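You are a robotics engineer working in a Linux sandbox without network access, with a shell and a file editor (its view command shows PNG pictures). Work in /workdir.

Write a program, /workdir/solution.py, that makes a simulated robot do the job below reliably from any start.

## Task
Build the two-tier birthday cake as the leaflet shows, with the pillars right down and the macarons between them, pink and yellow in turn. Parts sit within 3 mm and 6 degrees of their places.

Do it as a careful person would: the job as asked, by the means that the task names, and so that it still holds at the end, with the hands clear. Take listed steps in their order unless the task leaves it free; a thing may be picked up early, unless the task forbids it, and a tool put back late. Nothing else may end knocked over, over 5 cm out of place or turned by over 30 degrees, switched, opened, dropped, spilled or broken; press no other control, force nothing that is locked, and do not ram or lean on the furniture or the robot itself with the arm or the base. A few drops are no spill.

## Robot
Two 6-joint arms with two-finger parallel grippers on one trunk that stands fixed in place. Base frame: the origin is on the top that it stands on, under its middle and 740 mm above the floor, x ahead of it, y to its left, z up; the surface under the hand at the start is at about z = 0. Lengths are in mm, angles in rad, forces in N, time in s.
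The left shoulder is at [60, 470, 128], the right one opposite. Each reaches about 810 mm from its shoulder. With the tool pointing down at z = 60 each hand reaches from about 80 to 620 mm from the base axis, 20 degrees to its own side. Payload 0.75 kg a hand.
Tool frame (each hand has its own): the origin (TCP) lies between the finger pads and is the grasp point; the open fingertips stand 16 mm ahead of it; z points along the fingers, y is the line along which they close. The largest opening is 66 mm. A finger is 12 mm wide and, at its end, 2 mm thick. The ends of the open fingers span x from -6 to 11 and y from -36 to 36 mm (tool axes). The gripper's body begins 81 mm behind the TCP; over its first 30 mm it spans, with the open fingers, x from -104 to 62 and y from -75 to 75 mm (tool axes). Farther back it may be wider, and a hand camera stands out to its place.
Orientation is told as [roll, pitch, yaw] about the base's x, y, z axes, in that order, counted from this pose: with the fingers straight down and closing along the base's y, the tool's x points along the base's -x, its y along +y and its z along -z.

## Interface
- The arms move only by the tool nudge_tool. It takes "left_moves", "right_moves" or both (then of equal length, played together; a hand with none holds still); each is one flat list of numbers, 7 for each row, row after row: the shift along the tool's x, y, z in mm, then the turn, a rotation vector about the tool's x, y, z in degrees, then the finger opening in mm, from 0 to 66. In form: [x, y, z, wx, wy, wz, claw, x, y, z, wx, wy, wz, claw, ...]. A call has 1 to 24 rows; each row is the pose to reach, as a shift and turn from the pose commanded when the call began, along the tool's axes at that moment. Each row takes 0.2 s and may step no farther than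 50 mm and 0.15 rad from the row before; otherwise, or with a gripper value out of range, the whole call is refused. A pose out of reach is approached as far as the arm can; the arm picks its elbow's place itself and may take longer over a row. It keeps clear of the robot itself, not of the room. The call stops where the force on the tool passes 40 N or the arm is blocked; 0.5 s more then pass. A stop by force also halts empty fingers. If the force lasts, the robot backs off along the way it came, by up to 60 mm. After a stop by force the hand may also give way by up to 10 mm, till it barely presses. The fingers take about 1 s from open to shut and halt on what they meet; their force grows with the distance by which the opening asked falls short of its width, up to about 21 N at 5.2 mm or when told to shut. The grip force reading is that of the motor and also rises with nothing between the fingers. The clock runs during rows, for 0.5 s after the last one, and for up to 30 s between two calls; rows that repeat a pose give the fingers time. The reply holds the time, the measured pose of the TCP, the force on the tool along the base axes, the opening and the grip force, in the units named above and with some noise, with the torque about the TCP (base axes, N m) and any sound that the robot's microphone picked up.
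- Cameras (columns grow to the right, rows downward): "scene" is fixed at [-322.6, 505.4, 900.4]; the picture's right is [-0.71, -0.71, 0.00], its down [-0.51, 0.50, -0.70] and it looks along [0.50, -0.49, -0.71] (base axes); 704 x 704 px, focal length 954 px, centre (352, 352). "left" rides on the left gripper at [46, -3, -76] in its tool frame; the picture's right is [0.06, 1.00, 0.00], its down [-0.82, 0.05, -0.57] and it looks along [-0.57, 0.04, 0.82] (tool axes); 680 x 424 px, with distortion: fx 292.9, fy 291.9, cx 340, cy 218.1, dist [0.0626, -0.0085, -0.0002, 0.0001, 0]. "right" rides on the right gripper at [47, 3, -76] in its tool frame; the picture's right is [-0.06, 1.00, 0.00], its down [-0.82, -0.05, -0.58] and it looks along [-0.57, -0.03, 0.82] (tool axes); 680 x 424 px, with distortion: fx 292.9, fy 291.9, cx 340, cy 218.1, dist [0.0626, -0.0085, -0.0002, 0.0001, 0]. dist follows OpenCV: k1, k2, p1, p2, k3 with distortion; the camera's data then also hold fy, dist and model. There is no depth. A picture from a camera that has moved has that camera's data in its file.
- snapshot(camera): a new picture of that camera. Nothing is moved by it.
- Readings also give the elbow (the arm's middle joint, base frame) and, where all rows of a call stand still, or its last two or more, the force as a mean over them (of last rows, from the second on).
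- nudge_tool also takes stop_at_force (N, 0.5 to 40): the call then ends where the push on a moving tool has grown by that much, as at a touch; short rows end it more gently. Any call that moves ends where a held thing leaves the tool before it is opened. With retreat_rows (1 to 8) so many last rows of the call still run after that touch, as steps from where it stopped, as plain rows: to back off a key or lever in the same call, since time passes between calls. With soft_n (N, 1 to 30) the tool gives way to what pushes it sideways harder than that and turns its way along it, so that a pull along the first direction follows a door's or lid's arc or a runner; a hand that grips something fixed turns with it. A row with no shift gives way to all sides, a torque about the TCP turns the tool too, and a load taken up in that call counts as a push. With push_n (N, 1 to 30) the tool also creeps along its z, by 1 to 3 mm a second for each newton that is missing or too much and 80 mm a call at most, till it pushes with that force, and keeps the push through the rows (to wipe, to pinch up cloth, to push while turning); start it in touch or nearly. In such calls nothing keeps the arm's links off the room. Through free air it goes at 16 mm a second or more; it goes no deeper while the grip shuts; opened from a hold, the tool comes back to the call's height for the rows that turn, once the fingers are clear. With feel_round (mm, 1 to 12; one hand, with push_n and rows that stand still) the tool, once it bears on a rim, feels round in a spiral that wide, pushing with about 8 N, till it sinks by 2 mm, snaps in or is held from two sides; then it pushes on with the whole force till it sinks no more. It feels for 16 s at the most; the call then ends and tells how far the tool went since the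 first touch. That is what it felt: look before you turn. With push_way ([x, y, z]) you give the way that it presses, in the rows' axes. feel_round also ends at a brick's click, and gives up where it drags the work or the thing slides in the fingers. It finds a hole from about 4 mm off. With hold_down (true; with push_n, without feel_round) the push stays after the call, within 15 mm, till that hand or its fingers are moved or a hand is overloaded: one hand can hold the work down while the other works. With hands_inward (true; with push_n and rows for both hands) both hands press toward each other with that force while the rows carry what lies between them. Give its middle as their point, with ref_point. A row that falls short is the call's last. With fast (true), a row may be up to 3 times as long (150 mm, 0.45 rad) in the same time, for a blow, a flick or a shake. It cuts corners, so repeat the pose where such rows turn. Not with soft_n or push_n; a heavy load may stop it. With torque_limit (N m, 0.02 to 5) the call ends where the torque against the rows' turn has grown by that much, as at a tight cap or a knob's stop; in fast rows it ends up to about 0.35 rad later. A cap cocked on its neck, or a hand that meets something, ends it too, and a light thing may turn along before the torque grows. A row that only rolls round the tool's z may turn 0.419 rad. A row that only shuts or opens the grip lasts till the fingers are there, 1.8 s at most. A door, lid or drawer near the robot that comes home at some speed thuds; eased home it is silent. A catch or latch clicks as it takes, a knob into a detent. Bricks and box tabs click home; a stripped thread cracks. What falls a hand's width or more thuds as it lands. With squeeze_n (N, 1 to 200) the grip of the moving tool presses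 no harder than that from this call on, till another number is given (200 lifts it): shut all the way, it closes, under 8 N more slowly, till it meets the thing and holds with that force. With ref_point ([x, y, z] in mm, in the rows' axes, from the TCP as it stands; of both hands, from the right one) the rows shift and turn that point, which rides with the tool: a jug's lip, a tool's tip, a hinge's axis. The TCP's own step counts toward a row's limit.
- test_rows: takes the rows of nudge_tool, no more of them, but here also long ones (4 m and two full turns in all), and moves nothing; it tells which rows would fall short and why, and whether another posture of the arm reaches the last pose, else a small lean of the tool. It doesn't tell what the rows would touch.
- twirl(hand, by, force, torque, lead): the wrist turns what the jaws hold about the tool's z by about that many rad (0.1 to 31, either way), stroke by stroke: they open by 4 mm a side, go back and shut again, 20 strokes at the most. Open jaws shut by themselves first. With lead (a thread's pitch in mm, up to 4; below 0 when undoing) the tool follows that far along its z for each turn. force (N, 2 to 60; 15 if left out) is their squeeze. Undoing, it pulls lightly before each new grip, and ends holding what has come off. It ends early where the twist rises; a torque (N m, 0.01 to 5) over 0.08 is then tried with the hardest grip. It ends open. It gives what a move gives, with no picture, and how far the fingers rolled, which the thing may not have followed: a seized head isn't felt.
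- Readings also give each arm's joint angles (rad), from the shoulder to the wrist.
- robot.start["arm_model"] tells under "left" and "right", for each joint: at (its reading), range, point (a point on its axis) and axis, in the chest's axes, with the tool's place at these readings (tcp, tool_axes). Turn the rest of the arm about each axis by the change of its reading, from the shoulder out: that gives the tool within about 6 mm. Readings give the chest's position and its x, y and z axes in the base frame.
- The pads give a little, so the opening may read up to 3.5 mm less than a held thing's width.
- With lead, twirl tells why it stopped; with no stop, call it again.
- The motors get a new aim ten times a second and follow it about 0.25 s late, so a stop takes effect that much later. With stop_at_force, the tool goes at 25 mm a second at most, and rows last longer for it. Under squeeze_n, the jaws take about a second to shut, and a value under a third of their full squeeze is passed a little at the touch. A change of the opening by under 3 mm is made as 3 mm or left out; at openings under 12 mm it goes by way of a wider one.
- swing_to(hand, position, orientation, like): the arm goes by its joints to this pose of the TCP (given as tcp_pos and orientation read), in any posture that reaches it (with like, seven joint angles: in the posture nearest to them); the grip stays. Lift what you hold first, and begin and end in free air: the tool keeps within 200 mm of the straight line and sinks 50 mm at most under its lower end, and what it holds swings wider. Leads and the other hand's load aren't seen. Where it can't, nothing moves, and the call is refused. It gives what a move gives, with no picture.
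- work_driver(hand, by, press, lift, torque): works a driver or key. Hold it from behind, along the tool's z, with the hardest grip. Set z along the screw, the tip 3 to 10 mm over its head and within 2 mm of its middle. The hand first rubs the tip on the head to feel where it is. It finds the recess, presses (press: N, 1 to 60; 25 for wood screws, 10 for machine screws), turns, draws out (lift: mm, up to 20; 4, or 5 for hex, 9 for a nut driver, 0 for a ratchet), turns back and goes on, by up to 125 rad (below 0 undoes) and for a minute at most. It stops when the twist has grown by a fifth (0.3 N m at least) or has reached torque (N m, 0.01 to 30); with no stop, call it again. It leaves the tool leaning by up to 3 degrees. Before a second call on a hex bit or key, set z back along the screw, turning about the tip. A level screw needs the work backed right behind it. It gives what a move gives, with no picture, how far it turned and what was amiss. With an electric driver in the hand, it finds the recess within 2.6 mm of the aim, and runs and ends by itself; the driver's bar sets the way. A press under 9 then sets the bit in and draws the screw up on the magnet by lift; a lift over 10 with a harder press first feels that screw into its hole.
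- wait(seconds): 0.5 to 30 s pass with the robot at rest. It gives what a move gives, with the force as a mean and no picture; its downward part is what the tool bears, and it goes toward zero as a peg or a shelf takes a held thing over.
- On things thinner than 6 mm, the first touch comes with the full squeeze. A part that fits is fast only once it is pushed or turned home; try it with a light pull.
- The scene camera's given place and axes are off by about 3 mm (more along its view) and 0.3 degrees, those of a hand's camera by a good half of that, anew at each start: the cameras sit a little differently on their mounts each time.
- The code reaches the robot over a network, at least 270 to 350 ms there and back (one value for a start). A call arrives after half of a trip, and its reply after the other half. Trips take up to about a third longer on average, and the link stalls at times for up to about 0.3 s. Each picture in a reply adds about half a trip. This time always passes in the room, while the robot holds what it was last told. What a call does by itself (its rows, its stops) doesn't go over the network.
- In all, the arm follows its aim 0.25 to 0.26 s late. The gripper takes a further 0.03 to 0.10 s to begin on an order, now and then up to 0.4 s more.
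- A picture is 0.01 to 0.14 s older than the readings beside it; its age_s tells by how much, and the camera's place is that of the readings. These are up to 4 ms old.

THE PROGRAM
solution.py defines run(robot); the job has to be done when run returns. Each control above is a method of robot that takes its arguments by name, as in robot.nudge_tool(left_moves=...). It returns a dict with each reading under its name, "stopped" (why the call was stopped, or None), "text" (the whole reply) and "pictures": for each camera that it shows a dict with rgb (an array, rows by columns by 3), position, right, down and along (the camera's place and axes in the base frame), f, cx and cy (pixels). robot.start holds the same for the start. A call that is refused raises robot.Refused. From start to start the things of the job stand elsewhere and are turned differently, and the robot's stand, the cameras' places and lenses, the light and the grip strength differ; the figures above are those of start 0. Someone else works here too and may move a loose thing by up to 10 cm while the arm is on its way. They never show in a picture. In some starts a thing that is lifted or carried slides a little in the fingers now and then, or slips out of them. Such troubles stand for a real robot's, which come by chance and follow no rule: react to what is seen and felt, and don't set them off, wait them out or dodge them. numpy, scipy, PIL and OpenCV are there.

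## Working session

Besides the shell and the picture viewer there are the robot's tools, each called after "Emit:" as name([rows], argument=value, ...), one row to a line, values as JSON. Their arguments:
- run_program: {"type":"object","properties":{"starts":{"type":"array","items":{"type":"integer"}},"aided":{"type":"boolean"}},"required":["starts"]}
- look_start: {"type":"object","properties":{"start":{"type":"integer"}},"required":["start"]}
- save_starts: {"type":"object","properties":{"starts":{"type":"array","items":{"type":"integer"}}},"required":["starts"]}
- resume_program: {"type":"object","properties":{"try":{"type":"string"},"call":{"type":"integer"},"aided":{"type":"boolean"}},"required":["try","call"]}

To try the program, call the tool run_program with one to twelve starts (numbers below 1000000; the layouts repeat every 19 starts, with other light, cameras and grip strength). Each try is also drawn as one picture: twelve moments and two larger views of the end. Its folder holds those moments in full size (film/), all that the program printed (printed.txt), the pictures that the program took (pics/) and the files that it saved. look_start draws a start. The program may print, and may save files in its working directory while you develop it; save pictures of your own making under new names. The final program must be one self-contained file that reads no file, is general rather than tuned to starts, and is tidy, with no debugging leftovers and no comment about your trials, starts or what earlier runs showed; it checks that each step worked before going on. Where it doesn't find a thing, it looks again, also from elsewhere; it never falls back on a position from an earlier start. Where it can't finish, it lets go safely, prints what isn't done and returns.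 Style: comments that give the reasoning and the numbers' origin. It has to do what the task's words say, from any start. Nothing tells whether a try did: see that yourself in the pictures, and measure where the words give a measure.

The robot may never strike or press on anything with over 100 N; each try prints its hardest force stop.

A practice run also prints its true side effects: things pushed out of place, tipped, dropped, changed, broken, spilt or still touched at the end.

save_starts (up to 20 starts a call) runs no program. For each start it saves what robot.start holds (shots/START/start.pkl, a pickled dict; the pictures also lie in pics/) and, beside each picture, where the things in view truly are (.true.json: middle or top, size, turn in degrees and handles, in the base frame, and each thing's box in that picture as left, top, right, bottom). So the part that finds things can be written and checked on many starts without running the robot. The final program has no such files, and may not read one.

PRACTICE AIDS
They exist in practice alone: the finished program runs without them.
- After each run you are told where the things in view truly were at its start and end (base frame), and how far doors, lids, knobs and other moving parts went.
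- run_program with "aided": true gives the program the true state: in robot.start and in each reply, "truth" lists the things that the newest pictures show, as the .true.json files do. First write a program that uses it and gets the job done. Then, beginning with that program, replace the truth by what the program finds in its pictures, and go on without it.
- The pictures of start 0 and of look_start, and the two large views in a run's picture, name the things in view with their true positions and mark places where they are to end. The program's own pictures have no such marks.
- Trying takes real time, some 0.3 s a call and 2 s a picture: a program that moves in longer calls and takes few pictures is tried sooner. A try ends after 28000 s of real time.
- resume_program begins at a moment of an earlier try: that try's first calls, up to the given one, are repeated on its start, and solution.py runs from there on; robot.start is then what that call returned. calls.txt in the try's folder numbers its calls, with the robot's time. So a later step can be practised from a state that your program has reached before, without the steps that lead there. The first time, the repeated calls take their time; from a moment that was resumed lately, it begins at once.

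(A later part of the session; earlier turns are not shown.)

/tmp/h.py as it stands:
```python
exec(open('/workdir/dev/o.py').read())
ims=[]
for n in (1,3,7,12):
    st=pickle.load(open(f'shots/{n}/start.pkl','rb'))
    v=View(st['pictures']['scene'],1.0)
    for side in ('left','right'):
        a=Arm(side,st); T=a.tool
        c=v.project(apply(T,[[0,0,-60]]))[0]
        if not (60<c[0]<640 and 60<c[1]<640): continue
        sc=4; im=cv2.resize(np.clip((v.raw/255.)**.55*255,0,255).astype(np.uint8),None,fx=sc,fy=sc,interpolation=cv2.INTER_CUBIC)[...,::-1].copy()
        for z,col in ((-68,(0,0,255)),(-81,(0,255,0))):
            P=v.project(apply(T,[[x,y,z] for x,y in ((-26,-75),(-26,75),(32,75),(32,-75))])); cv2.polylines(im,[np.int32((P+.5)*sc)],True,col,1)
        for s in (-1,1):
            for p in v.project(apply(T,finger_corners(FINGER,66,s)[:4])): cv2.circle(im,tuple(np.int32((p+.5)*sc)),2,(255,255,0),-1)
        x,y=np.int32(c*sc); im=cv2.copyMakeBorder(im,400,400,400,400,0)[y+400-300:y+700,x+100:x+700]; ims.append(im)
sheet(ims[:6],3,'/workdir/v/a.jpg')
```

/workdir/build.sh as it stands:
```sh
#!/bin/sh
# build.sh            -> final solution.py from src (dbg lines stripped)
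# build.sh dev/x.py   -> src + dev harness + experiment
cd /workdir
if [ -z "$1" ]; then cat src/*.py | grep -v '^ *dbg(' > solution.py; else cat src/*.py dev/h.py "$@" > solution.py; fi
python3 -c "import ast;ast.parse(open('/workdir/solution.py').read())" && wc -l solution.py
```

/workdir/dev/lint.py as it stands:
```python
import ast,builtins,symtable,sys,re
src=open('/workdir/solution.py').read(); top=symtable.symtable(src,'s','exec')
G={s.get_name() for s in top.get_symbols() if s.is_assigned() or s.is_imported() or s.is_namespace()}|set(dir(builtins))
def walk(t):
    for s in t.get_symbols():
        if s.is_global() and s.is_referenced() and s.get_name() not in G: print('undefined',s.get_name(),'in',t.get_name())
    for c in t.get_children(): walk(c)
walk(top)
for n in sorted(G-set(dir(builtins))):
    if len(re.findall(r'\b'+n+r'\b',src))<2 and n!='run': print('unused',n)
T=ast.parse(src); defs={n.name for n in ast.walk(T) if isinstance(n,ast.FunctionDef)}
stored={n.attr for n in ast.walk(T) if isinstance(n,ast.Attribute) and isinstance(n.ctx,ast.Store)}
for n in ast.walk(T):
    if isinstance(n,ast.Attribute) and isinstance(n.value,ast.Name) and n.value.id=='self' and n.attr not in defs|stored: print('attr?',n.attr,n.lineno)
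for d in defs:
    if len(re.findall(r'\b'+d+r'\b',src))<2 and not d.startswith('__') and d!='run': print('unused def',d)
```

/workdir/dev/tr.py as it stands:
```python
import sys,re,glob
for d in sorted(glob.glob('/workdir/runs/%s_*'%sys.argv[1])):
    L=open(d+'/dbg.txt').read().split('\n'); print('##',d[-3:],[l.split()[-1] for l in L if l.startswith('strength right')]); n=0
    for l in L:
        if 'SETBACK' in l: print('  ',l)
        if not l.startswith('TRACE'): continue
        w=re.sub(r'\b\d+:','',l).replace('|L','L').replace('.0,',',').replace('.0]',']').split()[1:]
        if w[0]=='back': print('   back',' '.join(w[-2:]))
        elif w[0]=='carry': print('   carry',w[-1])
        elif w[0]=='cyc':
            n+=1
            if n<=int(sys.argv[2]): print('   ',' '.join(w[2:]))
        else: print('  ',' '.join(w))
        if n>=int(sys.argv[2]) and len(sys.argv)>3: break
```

Emit:
run_program(starts=[113,114,116,119,120,124,127,145], aided=true)

```text
start 113: the program ran to its end; ended at 678 s after 277 calls; force stops 0; side effects: none; picture: runs/081_start113/film.png
truly, at the start (base frame, mm): large blue cake middle [189.0, -10.0, 35.0], turned -85.0 degrees; white cake pillar middle [229.0, 348.0, 59.0], turned -95.0 degrees; white cake pillar middle [225.0, 304.0, 59.0], turned -95.0 degrees; white cake pillar middle [221.0, 259.0, 59.0], turned -95.0 degrees; white cake pillar middle [217.0, 214.0, 59.0], turned -95.0 degrees; pink macaron middle [140.0, -175.0, 11.0], turned -99.0 degrees; yellow macaron middle [59.0, -191.0, 11.0], turned -79.0 degrees; pink macaron middle [238.0, -381.0, 11.0], turned -60.0 degrees; yellow macaron middle [134.0, -245.0, 11.0], turned -97.0 degrees; small white cake middle [257.0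, -250.0, 69.0], turned -93.0 degrees; red candle middle [310.0, 356.0, 45.0], turned -90.0 degrees; red candle middle [310.0, 316.0, 45.0], turned -90.0 degrees; red candle middle [310.0, 236.0, 45.0], turned -90.0 degrees; red candle middle [310.0, 196.0, 45.0], turned -90.0 degrees; gold star topper middle [94.0, 310.0, 6.0], turned -118.0 degrees; cake leaflet middle [494.0, 95.0, 133.0], turned -93.0 degrees
truly, at the end (base frame, mm): large blue cake middle [189.0, -10.0, 35.0], turned -85.0 degrees; white cake pillar middle [229.0, 348.0, 59.0], turned -95.0 degrees; white cake pillar middle [225.0, 304.0, 59.0], turned -95.0 degrees; white cake pillar middle [221.0, 259.0, 59.0], turned -95.0 degrees; white cake pillar middle [217.0, 214.0, 59.0], turned -95.0 degrees; pink macaron middle [140.0, -175.0, 11.0], turned -99.0 degrees; yellow macaron middle [59.0, -191.0, 11.0], turned -79.0 degrees; pink macaron middle [238.0, -381.0, 11.0], turned -60.0 degrees; yellow macaron middle [134.0, -245.0, 11.0], turned -97.0 degrees; small white cake middle [258.0, -251.0, 69.0], turned -93.0 degrees; red candle middle [310.0, 356.0, 45.0], turned -90.0 degrees; red candle middle [310.0, 316.0, 45.0], turned -90.0 degrees; red candle middle [310.0, 236.0, 45.0], turned -90.0 degrees; red candle middle [310.0, 196.0, 45.0], turned -90.0 degrees; gold star topper middle [94.0, 310.0, 6.0], turned -118.0 degrees; pillar block middle [223.0, 281.0, 18.0], turned -95.0 degrees

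start 114: the program ran to its end; ended at 637 s after 269 calls; force stops 0; side effects: none; picture: runs/081_start114/film.png
truly, at the start (base frame, mm): large blue cake middle [265.0, -46.0, 35.0], turned -90.0 degrees; white cake pillar middle [96.0, 230.0, 59.0], turned -125.0 degrees; white cake pillar middle [70.0, 193.0, 59.0], turned -125.0 degrees; white cake pillar middle [18.0, 119.0, 59.0], turned -125.0 degrees; pink macaron middle [67.0, -107.0, 11.0], turned -16.0 degrees; yellow macaron middle [204.0, -205.0, 11.0], turned -86.0 degrees; pink macaron middle [261.0, -478.0, 11.0], turned -76.0 degrees; yellow macaron middle [214.0, -386.0, 11.0], turned 76.0 degrees; small white cake middle [299.0, -274.0, 69.0], turned -106.0 degrees; red candle middle [327.0, 275.0, 45.0], turned -64.0 degrees; red candle middle [345.0, 239.0, 45.0], turned -64.0 degrees; red candle middle [380.0, 167.0, 45.0], turned -64.0 degrees; red candle middle [398.0, 131.0, 45.0], turned -64.0 degrees; gold star topper middle [211.0, 407.0, 6.0], turned 178.0 degrees; candle block middle [363.0, 203.0, 13.0], turned -64.0 degrees; cake leaflet middle [552.0, -142.0, 133.0], turned -93.0 degrees
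truly, at the end (base frame, mm): large blue cake middle [265.0, -46.0, 35.0], turned -90.0 degrees; white cake pillar middle [96.0, 230.0, 59.0], turned -125.0 degrees; white cake pillar middle [70.0, 193.0, 59.0], turned -125.0 degrees; white cake pillar middle [18.0, 119.0, 59.0], turned -125.0 degrees; pink macaron middle [67.0, -107.0, 11.0], turned -16.0 degrees; yellow macaron middle [204.0, -205.0, 11.0], turned -86.0 degrees; pink macaron middle [261.0, -478.0, 11.0], turned -76.0 degrees; yellow macaron middle [214.0, -386.0, 11.0], turned 76.0 degrees; small white cake middle [295.0, -270.0, 69.0], turned -110.0 degrees; red candle middle [327.0, 275.0, 45.0], turned -64.0 degrees; red candle middle [345.0, 239.0, 45.0], turned -64.0 degrees; red candle middle [380.0, 167.0, 45.0], turned -64.0 degrees; red candle middle [398.0, 131.0, 45.0], turned -64.0 degrees; gold star topper middle [211.0, 407.0, 6.0], turned 178.0 degrees; steel riser ring middle [298.0, -273.0, 25.0], turned -107.0 degrees; candle block middle [363.0, 203.0, 13.0], turned -64.0 degrees

start 116: the program ran to its end; ended at 646 s after 277 calls; force stops 0; side effects: none; picture: runs/081_start116/film.png
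truly, at the start (base frame, mm): large blue cake middle [292.0, -92.0, 35.0], turned 86.0 degrees; white cake pillar middle [302.0, 218.0, 59.0], turned -84.0 degrees; white cake pillar middle [307.0, 174.0, 59.0], turned -84.0 degrees; white cake pillar middle [312.0, 129.0, 59.0], turned -84.0 degrees; white cake pillar middle [317.0, 84.0, 59.0], turned -84.0 degrees; pink macaron middle [260.0, -258.0, 11.0], turned -117.0 degrees; yellow macaron middle [357.0, -297.0, 11.0], turned -61.0 degrees; pink macaron middle [197.0, -382.0, 11.0], turned -125.0 degrees; yellow macaron middle [281.0, -448.0, 11.0], turned -112.0 degrees; small white cake middle [380.0, -386.0, 69.0], turned -110.0 degrees; red candle middle [398.0, 249.0, 45.0], turned -86.0 degrees; red candle middle [401.0, 209.0, 45.0], turned -86.0 degrees; red candle middle [406.0, 129.0, 45.0], turned -86.0 degrees; red candle middle [409.0, 89.0, 45.0], turned -86.0 degrees; gold star topper middle [491.0, -70.0, 6.0], turned 39.0 degrees; pillar block middle [309.0, 151.0, 18.0], turned -84.0 degrees
truly, at the end (base frame, mm): large blue cake middle [292.0, -92.0, 35.0], turned 86.0 degrees; white cake pillar middle [302.0, 218.0, 59.0], turned -84.0 degrees; white cake pillar middle [307.0, 174.0, 59.0], turned -84.0 degrees; white cake pillar middle [312.0, 129.0, 59.0], turned -84.0 degrees; white cake pillar middle [317.0, 84.0, 59.0], turned -84.0 degrees; pink macaron middle [260.0, -258.0, 11.0], turned -117.0 degrees; yellow macaron middle [357.0, -297.0, 11.0], turned -61.0 degrees; pink macaron middle [197.0, -382.0, 11.0], turned -125.0 degrees; yellow macaron middle [281.0, -448.0, 11.0], turned -112.0 degrees; small white cake middle [384.0, -396.0, 72.0], turned -115.0 degrees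; red candle middle [398.0, 249.0, 45.0], turned -86.0 degrees; red candle middle [401.0, 209.0, 45.0], turned -86.0 degrees; red candle middle [406.0, 129.0, 45.0], turned -86.0 degrees; red candle middle [409.0, 89.0, 45.0], turned -86.0 degrees; gold star topper middle [491.0, -70.0, 6.0], turned 39.0 degrees; steel riser ring middle [380.0, -386.0, 25.0], turned -110.0 degrees

start 119: the program ran to its end; ended at 547 s after 234 calls; force stops 0; side effects: none; picture: runs/081_start119/film.png
truly, at the start (base frame, mm): large blue cake middle [223.0, 12.0, 35.0], turned -90.0 degrees; white cake pillar middle [133.0, 321.0, 59.0], turned -60.0 degrees; white cake pillar middle [156.0, 282.0, 59.0], turned -60.0 degrees; white cake pillar middle [179.0, 243.0, 59.0], turned -60.0 degrees; white cake pillar middle [202.0, 204.0, 59.0], turned -60.0 degrees; pink macaron middle [119.0, -168.0, 11.0], turned -81.0 degrees; yellow macaron middle [236.0, -153.0, 11.0], turned 92.0 degrees; pink macaron middle [61.0, -297.0, 11.0], turned -10.0 degrees; yellow macaron middle [289.0, -360.0, 11.0], turned -66.0 degrees; small white cake middle [277.0, -246.0, 69.0], turned -93.0 degrees; red candle middle [283.0, 365.0, 45.0], turned -85.0 degrees; red candle middle [286.0, 326.0, 45.0], turned -85.0 degrees; red candle middle [293.0, 246.0, 45.0], turned -85.0 degrees; red candle middle [297.0, 206.0, 45.0], turned -85.0 degrees; gold star topper middle [393.0, 118.0, 6.0], turned -39.0 degrees; steel riser ring middle [277.0, -246.0, 25.0], turned -93.0 degrees
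truly, at the end (base frame, mm): large blue cake middle [223.0, 12.0, 35.0], turned -90.0 degrees; white cake pillar middle [133.0, 321.0, 59.0], turned -60.0 degrees; white cake pillar middle [156.0, 282.0, 59.0], turned -60.0 degrees; white cake pillar middle [179.0, 243.0, 59.0], turned -60.0 degrees; white cake pillar middle [202.0, 204.0, 59.0], turned -60.0 degrees; pink macaron middle [119.0, -168.0, 11.0], turned -81.0 degrees; yellow macaron middle [236.0, -153.0, 11.0], turned 92.0 degrees; pink macaron middle [61.0, -297.0, 11.0], turned -10.0 degrees; yellow macaron middle [289.0, -360.0, 11.0], turned -66.0 degrees; small white cake middle [279.0, -246.0, 69.0], turned -94.0 degrees; red candle middle [283.0, 365.0, 45.0], turned -85.0 degrees; red candle middle [286.0, 326.0, 45.0], turned -85.0 degrees; red candle middle [293.0, 246.0, 45.0], turned -85.0 degrees; red candle middle [297.0, 206.0, 45.0], turned -85.0 degrees; gold star topper middle [393.0, 118.0, 6.0], turned -39.0 degrees; candle block middle [290.0, 286.0, 13.0], turned -85.0 degrees

start 120: the program ran to its end; ended at 657 s after 275 calls; force stops 0; side effects: none; picture: runs/081_start120/film.png
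truly, at the start (base frame, mm): large blue cake middle [364.0, -35.0, 35.0], turned -86.0 degrees; white cake pillar middle [331.0, 317.0, 59.0], turned -101.0 degrees; white cake pillar middle [323.0, 272.0, 59.0], turned -101.0 degrees; white cake pillar middle [314.0, 228.0, 59.0], turned -101.0 degrees; white cake pillar middle [306.0, 184.0, 59.0], turned -101.0 degrees; pink macaron middle [164.0, -135.0, 11.0], turned -165.0 degrees; yellow macaron middle [301.0, -239.0, 11.0], turned -99.0 degrees; pink macaron middle [303.0, -451.0, 11.0], turned -94.0 degrees; yellow macaron middle [172.0, -341.0, 11.0], turned -64.0 degrees; small white cake middle [384.0, -292.0, 69.0], turned -96.0 degrees; red candle middle [450.0, 178.0, 45.0], turned -82.0 degrees; red candle middle [455.0, 139.0, 45.0], turned -82.0 degrees; gold star topper middle [230.0, 171.0, 6.0], turned -5.0 degrees; pillar block middle [318.0, 250.0, 18.0], turned -101.0 degrees; candle block middle [444.0, 218.0, 13.0], turned -82.0 degrees; cake leaflet middle [622.0, 15.0, 133.0], turned -93.0 degrees
truly, at the end (base frame, mm): large blue cake middle [364.0, -35.0, 35.0], turned -86.0 degrees; white cake pillar middle [331.0, 317.0, 59.0], turned -101.0 degrees; white cake pillar middle [323.0, 272.0, 59.0], turned -101.0 degrees; white cake pillar middle [314.0, 228.0, 59.0], turned -101.0 degrees; white cake pillar middle [306.0, 184.0, 59.0], turned -101.0 degrees; pink macaron middle [164.0, -135.0, 11.0], turned -165.0 degrees; yellow macaron middle [301.0, -239.0, 11.0], turned -99.0 degrees; pink macaron middle [303.0, -451.0, 11.0], turned -94.0 degrees; yellow macaron middle [172.0, -341.0, 11.0], turned -64.0 degrees; small white cake middle [385.0, -289.0, 69.0], turned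 -96.0 degrees; red candle middle [432.0, 297.0, 45.0], turned -82.0 degrees; red candle middle [438.0, 257.0, 45.0], turned -82.0 degrees; red candle middle [450.0, 178.0, 45.0], turned -82.0 degrees; red candle middle [455.0, 139.0, 45.0], turned -82.0 degrees; gold star topper middle [230.0, 171.0, 6.0], turned -5.0 degrees; pillar block middle [318.0, 250.0, 18.0], turned -101.0 degrees

start 124: the program ran to its end; ended at 646 s after 273 calls; force stops 0; side effects: none; picture: runs/081_start124/film.png
truly, at the start (base frame, mm): large blue cake middle [319.0, -41.0, 35.0], turned -180.0 degrees; white cake pillar middle [201.0, 270.0, 59.0], turned -70.0 degrees; white cake pillar middle [217.0, 228.0, 59.0], turned -70.0 degrees; white cake pillar middle [232.0, 186.0, 59.0], turned -70.0 degrees; white cake pillar middle [248.0, 144.0, 59.0], turned -70.0 degrees; pink macaron middle [149.0, -114.0, 11.0], turned -73.0 degrees; yellow macaron middle [145.0, -225.0, 11.0], turned -83.0 degrees; pink macaron middle [199.0, -311.0, 11.0], turned 68.0 degrees; yellow macaron middle [381.0, -389.0, 11.0], turned -56.0 degrees; small white cake middle [373.0, -278.0, 69.0], turned -98.0 degrees; red candle middle [429.0, 298.0, 45.0], turned -119.0 degrees; red candle middle [410.0, 263.0, 45.0], turned -119.0 degrees; red candle middle [371.0, 193.0, 45.0], turned -119.0 degrees; red candle middle [351.0, 158.0, 45.0], turned -119.0 degrees; gold star topper middle [312.0, 287.0, 6.0], turned -124.0 degrees; steel riser ring middle [373.0, -278.0, 25.0], turned -98.0 degrees
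truly, at the end (base frame, mm): large blue cake middle [319.0, -41.0, 35.0], turned -180.0 degrees; white cake pillar middle [201.0, 270.0, 59.0], turned -70.0 degrees; white cake pillar middle [217.0, 228.0, 59.0], turned -70.0 degrees; white cake pillar middle [232.0, 186.0, 59.0], turned -70.0 degrees; white cake pillar middle [248.0, 144.0, 59.0], turned -70.0 degrees; pink macaron middle [149.0, -114.0, 11.0], turned -73.0 degrees; yellow macaron middle [145.0, -225.0, 11.0], turned -83.0 degrees; pink macaron middle [199.0, -311.0, 11.0], turned 68.0 degrees; yellow macaron middle [381.0, -389.0, 11.0], turned -56.0 degrees; small white cake middle [376.0, -278.0, 69.0], turned -99.0 degrees; red candle middle [429.0, 298.0, 45.0], turned -119.0 degrees; red candle middle [410.0, 263.0, 45.0], turned -119.0 degrees; red candle middle [371.0, 193.0, 45.0], turned -119.0 degrees; red candle middle [351.0, 158.0, 45.0], turned -119.0 degrees; gold star topper middle [312.0, 287.0, 6.0], turned -124.0 degrees; steel riser ring middle [373.0, -278.0, 25.0], turned -98.0 degrees

start 127: the program ran to its end; ended at 655 s after 277 calls; force stops 0; side effects: none; picture: runs/081_start127/film.png
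truly, at the start (base frame, mm): large blue cake middle [318.0, -31.0, 35.0], turned -88.0 degrees; white cake pillar middle [307.0, 279.0, 59.0], turned -91.0 degrees; white cake pillar middle [306.0, 234.0, 59.0], turned -91.0 degrees; white cake pillar middle [306.0, 189.0, 59.0], turned -91.0 degrees; white cake pillar middle [306.0, 144.0, 59.0], turned -91.0 degrees; pink macaron middle [150.0, -185.0, 11.0], turned 150.0 degrees; yellow macaron middle [265.0, -229.0, 11.0], turned -77.0 degrees; pink macaron middle [181.0, -407.0, 11.0], turned -93.0 degrees; yellow macaron middle [170.0, -331.0, 11.0], turned -119.0 degrees; small white cake middle [381.0, -314.0, 69.0], turned -97.0 degrees; red candle middle [483.0, 249.0, 45.0], turned -107.0 degrees; red candle middle [459.0, 173.0, 45.0], turned -107.0 degrees; red candle middle [448.0, 134.0, 45.0], turned -107.0 degrees; gold star topper middle [127.0, 231.0, 6.0], turned 136.0 degrees; pillar block middle [306.0, 211.0, 18.0], turned -91.0 degrees; candle block middle [471.0, 211.0, 13.0], turned -107.0 degrees
truly, at the end (base frame, mm): large blue cake middle [319.0, -32.0, 35.0], turned -88.0 degrees; white cake pillar middle [307.0, 279.0, 59.0], turned -91.0 degrees; white cake pillar middle [306.0, 234.0, 59.0], turned -91.0 degrees; white cake pillar middle [306.0, 189.0, 59.0], turned -91.0 degrees; white cake pillar middle [306.0, 144.0, 59.0], turned -91.0 degrees; pink macaron middle [150.0, -185.0, 11.0], turned 150.0 degrees; yellow macaron middle [265.0, -229.0, 11.0], turned -77.0 degrees; pink macaron middle [181.0, -407.0, 11.0], turned -93.0 degrees; yellow macaron middle [170.0, -331.0, 11.0], turned -119.0 degrees; small white cake middle [392.0, -324.0, 71.0], turned -102.0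 degrees; red candle middle [495.0, 287.0, 45.0], turned -107.0 degrees; red candle middle [483.0, 249.0, 45.0], turned -107.0 degrees; red candle middle [459.0, 173.0, 45.0], turned -107.0 degrees; red candle middle [448.0, 134.0, 45.0], turned -107.0 degrees; gold star topper middle [127.0, 231.0, 6.0], turned 136.0 degrees; steel riser ring middle [380.0, -315.0, 25.0], turned -97.0 degrees

start 145: the program ran to its end; ended at 642 s after 275 calls; force stops 0; side effects: none; picture: runs/081_start145/film.png
truly, at the start (base frame, mm): large blue cake middle [316.0, -49.0, 35.0], turned -91.0 degrees; white cake pillar middle [148.0, 204.0, 59.0], turned -108.0 degrees; white cake pillar middle [135.0, 161.0, 59.0], turned -108.0 degrees; white cake pillar middle [121.0, 118.0, 59.0], turned -108.0 degrees; white cake pillar middle [107.0, 75.0, 59.0], turned -108.0 degrees; pink macaron middle [190.0, -224.0, 11.0], turned -85.0 degrees; yellow macaron middle [226.0, -297.0, 11.0], turned -102.0 degrees; pink macaron middle [296.0, -384.0, 11.0], turned -87.0 degrees; yellow macaron middle [120.0, -315.0, 11.0], turned -73.0 degrees; small white cake middle [390.0, -312.0, 69.0], turned -89.0 degrees; red candle middle [265.0, 276.0, 45.0], turned -90.0 degrees; red candle middle [265.0, 236.0, 45.0], turned -90.0 degrees; red candle middle [264.0, 156.0, 45.0], turned -90.0 degrees; red candle middle [264.0, 116.0, 45.0], turned -90.0 degrees; gold star topper middle [388.0, 296.0, 6.0], turned 58.0 degrees; candle block middle [265.0, 196.0, 13.0], turned -90.0 degrees
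truly, at the end (base frame, mm): large blue cake middle [316.0, -49.0, 35.0], turned -91.0 degrees; white cake pillar middle [148.0, 204.0, 59.0], turned -108.0 degrees; white cake pillar middle [135.0, 161.0, 59.0], turned -108.0 degrees; white cake pillar middle [121.0, 118.0, 59.0], turned -108.0 degrees; white cake pillar middle [107.0, 75.0, 59.0], turned -108.0 degrees; pink macaron middle [190.0, -224.0, 11.0], turned -85.0 degrees; yellow macaron middle [226.0, -297.0, 11.0], turned -102.0 degrees; pink macaron middle [296.0, -384.0, 11.0], turned -87.0 degrees; yellow macaron middle [120.0, -315.0, 11.0], turned -73.0 degrees; small white cake middle [389.0, -314.0, 69.0], turned -87.0 degrees; red candle middle [265.0, 276.0, 45.0], turned -90.0 degrees; red candle middle [265.0, 236.0, 45.0], turned -90.0 degrees; red candle middle [264.0, 156.0, 45.0], turned -90.0 degrees; red candle middle [264.0, 116.0, 45.0], turned -90.0 degrees; gold star topper middle [388.0, 296.0, 6.0], turned 58.0 degrees; steel riser ring middle [389.0, -313.0, 25.0], turned -89.0 degrees
```

```bash
cd /workdir && ./build.sh >/dev/null; python3 dev/tr.py 081 3 | awk '{ if ($1=="carried") print "   carried", $NF; else print }' | cut -c1-170; grep -n MOVED runs/081_start127/dbg.txt | grep -v 'small white' | head -3
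```

```text
## 113 ['16.4']
   pick 23 t9 L5.2 18.0/0.2 18.0/0.9 13.0/5.5 12.2/4.2 13.3/6.0 L6.2 13.3/6.5 13.3/6.2
   carried 13.3/6.3
   back 18.0/0.9 18.0/0.5
   at [258, -251, 69] 0 -93.0
   pick 23 t10 L5.2 18.3/0.1 18.3/0.7 12.5/4.3 12.2/3.4 13.6/6.5 L6.2 13.6/6.3 13.6/6.7
   carried 13.9/7.0
   back 18.8/0.6 18.8/1.0
   at [257, -250, 69] 0 -93.0
   pick 23 t11 L5.2 18.6/0.7 18.6/0.4 12.8/4.1 12.5/2.8 13.9/6.2 L6.2 13.9/6.5 13.9/6.6
   carried 13.9/6.6
   back 18.3/0.7 18.3/0.2
   at [258, -251, 69] 0 -93.0
   squash 0.002
## 114 ['22.9']
   pick 23 t6 L5.2 20.0/0.8 17.2/0.2 12.8/4.0 12.5/3.2 12.0/7.2 L6.2 12.0/7.4 12.0/7.5
   carried 12.2/7.4
   back 18.0/0.3 18.0/0.9
   at [297, -272, 69] 0 -107.0
   pick 23 t9 L5.2 18.5/0.8 18.5/0.6 12.8/11.2 12.2/3.8 13.2/7.1 L6.2 13.2/6.3 13.2/6.0
   carried 13.2/6.7
   back 18.0/0.6 18.0/0.5
   at [296, -271, 69] 0 -108.0
   pick 23 t9 L5.2 19.5/0.9 19.5/0.6 12.2/3.7 12.2/3.5 13.2/7.1 L6.2 13.2/6.3 13.2/6.8
   carried 13.2/6.6
   back 18.8/0.5 18.8/0.7
   at [295, -270, 69] 0 -110.0
   squash 0.005
## 116 ['21.8']
   pick 23 t3 L5.2 17.8/0.8 17.8/0.7 12.9/3.5 11.2/6.5 11.2/6.5 L6.2 11.2/7.2 11.2/6.8
   carried 11.2/6.7
   back 18.5/0.9 18.5/0.7
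   at [383, -393, 72] 6 -113.0
   pick 23 t15 L5.2 19.9/0.8 19.9/0.4 13.3/3.8 12.9/3.0 14.0/6.8 L6.2 14.0/6.9 14.0/6.6
   carried 14.0/6.8
   back 17.8/0.6 17.8/0.7
   at [384, -395, 72] 6 -115.0
   pick 23 t15 L5.2 18.9/0.3 18.9/0.4 14.0/2.9 12.9/4.1 14.0/7.1 L6.2 14.0/6.4 14.0/7.0
   carried 14.0/7.2
   back 17.8/0.6 17.8/0.5
   at [384, -396, 72] 6 -115.0
   squash 0.004
## 119 ['16.1']
   pick 23 t10 L5.2 18.4/0.9 18.4/0.5 13.0/4.6 12.6/3.5 14.0/6.0 L6.2 14.0/6.6 14.0/6.2
   carried 14.0/6.4
   back 18.4/0.8 18.4/1.2
   at [278, -246, 69] 0 -95.0
   trouble
   !!! SETBACK 1 neither hand can bring the top tier to its place
   pick 23 t8 L5.2 19.1/1.1 19.1/0.4 13.0/4.1 12.2/7.6 13.0/6.4 L6.2 13.0/6.3 13.0/6.6
   carried 13.0/6.3
   back 18.7/0.6 18.7/0.7
   at [279, -246, 69] 0 -94.0
   squash 0.008
## 120 ['19.5']
   pick 23 t6 L5.2 18.2/0.2 18.2/0.2 13.0/3.3 11.8/4.4 12.7/6.6 L6.2 12.7/6.7 12.7/6.3
   carried 13.2/6.7
   back 18.5/0.7 18.5/0.5
   at [384, -287, 69] 0 -95.0
   pick 23 t9 L5.2 18.0/0.3 18.0/0.0 12.2/4.9 11.8/3.1 13.2/6.6 L6.2 13.0/6.1 13.0/6.1
   carried 13.2/6.3
   back 18.7/0.5 18.7/0.8
   at [385, -288, 69] 0 -96.0
   pick 23 t8 L5.2 19.7/0.4 19.7/0.4 12.2/4.2 12.0/3.8 13.0/6.6 L6.2 13.0/6.5 13.2/6.2
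   carried 13.2/6.2
   back 18.7/0.5 18.7/0.6
   at [385, -289, 69] 0 -96.0
   squash 0.025
## 124 ['25.7']
   pick 23 t8 L5.2 17.6/0.2 17.6/0.6 12.8/5.2 12.4/4.0 13.2/6.3 L6.2 13.2/5.7 13.2/6.7
   carried 13.2/6.2
   back 18.0/0.4 18.0/0.5
   at [373, -277, 69] 0 -100.0
   pick 23 t8 L5.2 17.2/0.8 17.2/0.2 12.4/4.1 12.4/4.7 13.0/6.5 L6.2 13.0/6.1 13.0/6.4
   carried 13.0/6.4
   back 17.6/0.8 17.6/0.6
   at [375, -278, 69] 0 -99.0
   pick 23 t7 L5.2 17.4/0.2 17.4/1.1 13.0/3.4 12.0/4.3 12.6/6.6 L6.2 12.6/6.7 12.6/6.8
   carried 12.6/6.7
   back 18.4/0.9 18.4/0.5
   at [376, -278, 69] 0 -99.0
   squash -0.000
## 127 ['25.0']
   pick 23 t5 L5.2 18.8/0.5 18.8/0.7 12.5/5.6 12.2/3.9 12.0/7.3 L6.2 12.0/6.8 12.0/7.5
   carried 12.2/7.1
   back 18.5/0.5 18.0/1.5
   at [386, -319, 72] 6 -98.0
   pick 23 t21 L5.2 17.5/0.5 17.5/0.5 13.0/3.7 13.0/3.3 13.8/6.1 L6.2 13.8/5.9 14.2/8.1
   carried 14.2/8.0
   back 18.5/0.3 18.5/0.0
   at [390, -321, 72] 6 -100.0
   pick 23 t17 L5.2 19.8/0.6 19.8/0.4 13.2/12.4 12.5/3.5 13.5/6.9 L6.2 13.5/7.5 13.5/6.4
   carried 13.5/7.0
   back 17.8/0.6 17.8/0.6
   at [392, -324, 71] 6 -102.0
   squash 0.030
## 145 ['15.3']
   pick 23 t7 L5.2 18.8/0.8 18.8/0.3 12.5/4.3 12.2/3.4 12.9/6.2 L6.2 12.9/6.4 12.9/6.3
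   carried 12.9/6.5
   back 17.8/0.6 17.8/0.4
   at [390, -314, 69] 0 -88.0
   pick 23 t9 L5.2 18.8/0.4 18.8/0.5 12.9/4.1 12.5/3.2 13.9/5.9 L6.2 13.9/5.5 13.9/6.9
   carried 13.9/6.3
   back 18.2/0.5 18.2/0.5
   at [389, -314, 69] 0 -88.0
   pick 23 t10 L5.2 18.5/1.0 18.5/0.8 13.2/3.8 12.5/3.5 13.9/6.6 L6.2 13.9/5.8 14.2/6.3
   carried 14.2/7.0
   back 18.2/0.7 18.2/0.5
   at [389, -314, 69] 0 -87.0
   squash -0.003
```

```bash
cd /workdir && ./build.sh && python3 dev/lint.py; grep -c "dbg\|truth\|open(" solution.py; cp solution.py dev/solution_082.py; cp -r src dev/src_082; cat dev/meas.py
```

```text
2183 solution.py
0
import numpy as np
def check(name,c,macs,tier,star,cands=(),pills=()):
    x,y,a=c; out=[]
    def err(p,r,off): return min(np.hypot(p[0]-x-r*np.cos(t),p[1]-y-r*np.sin(t)) for t in np.radians(a+off+np.arange(4)*90))
    w=lambda v,m:(v+m/2)%m-m/2
    print(name,'mac',np.round([err(p,72,0) for p in macs],1),'tier %.1f/%d'%(np.hypot(tier[0]-x,tier[1]-y),w(tier[2]-a,90)),'star %.1f/%d'%(np.hypot(star[0]-x,star[1]-y),w(star[2]-a,180)),
      'cand',np.round([err(p,30,0) for p in cands],1),'pil',np.round([err(p,56,45) for p in pills],1))
```

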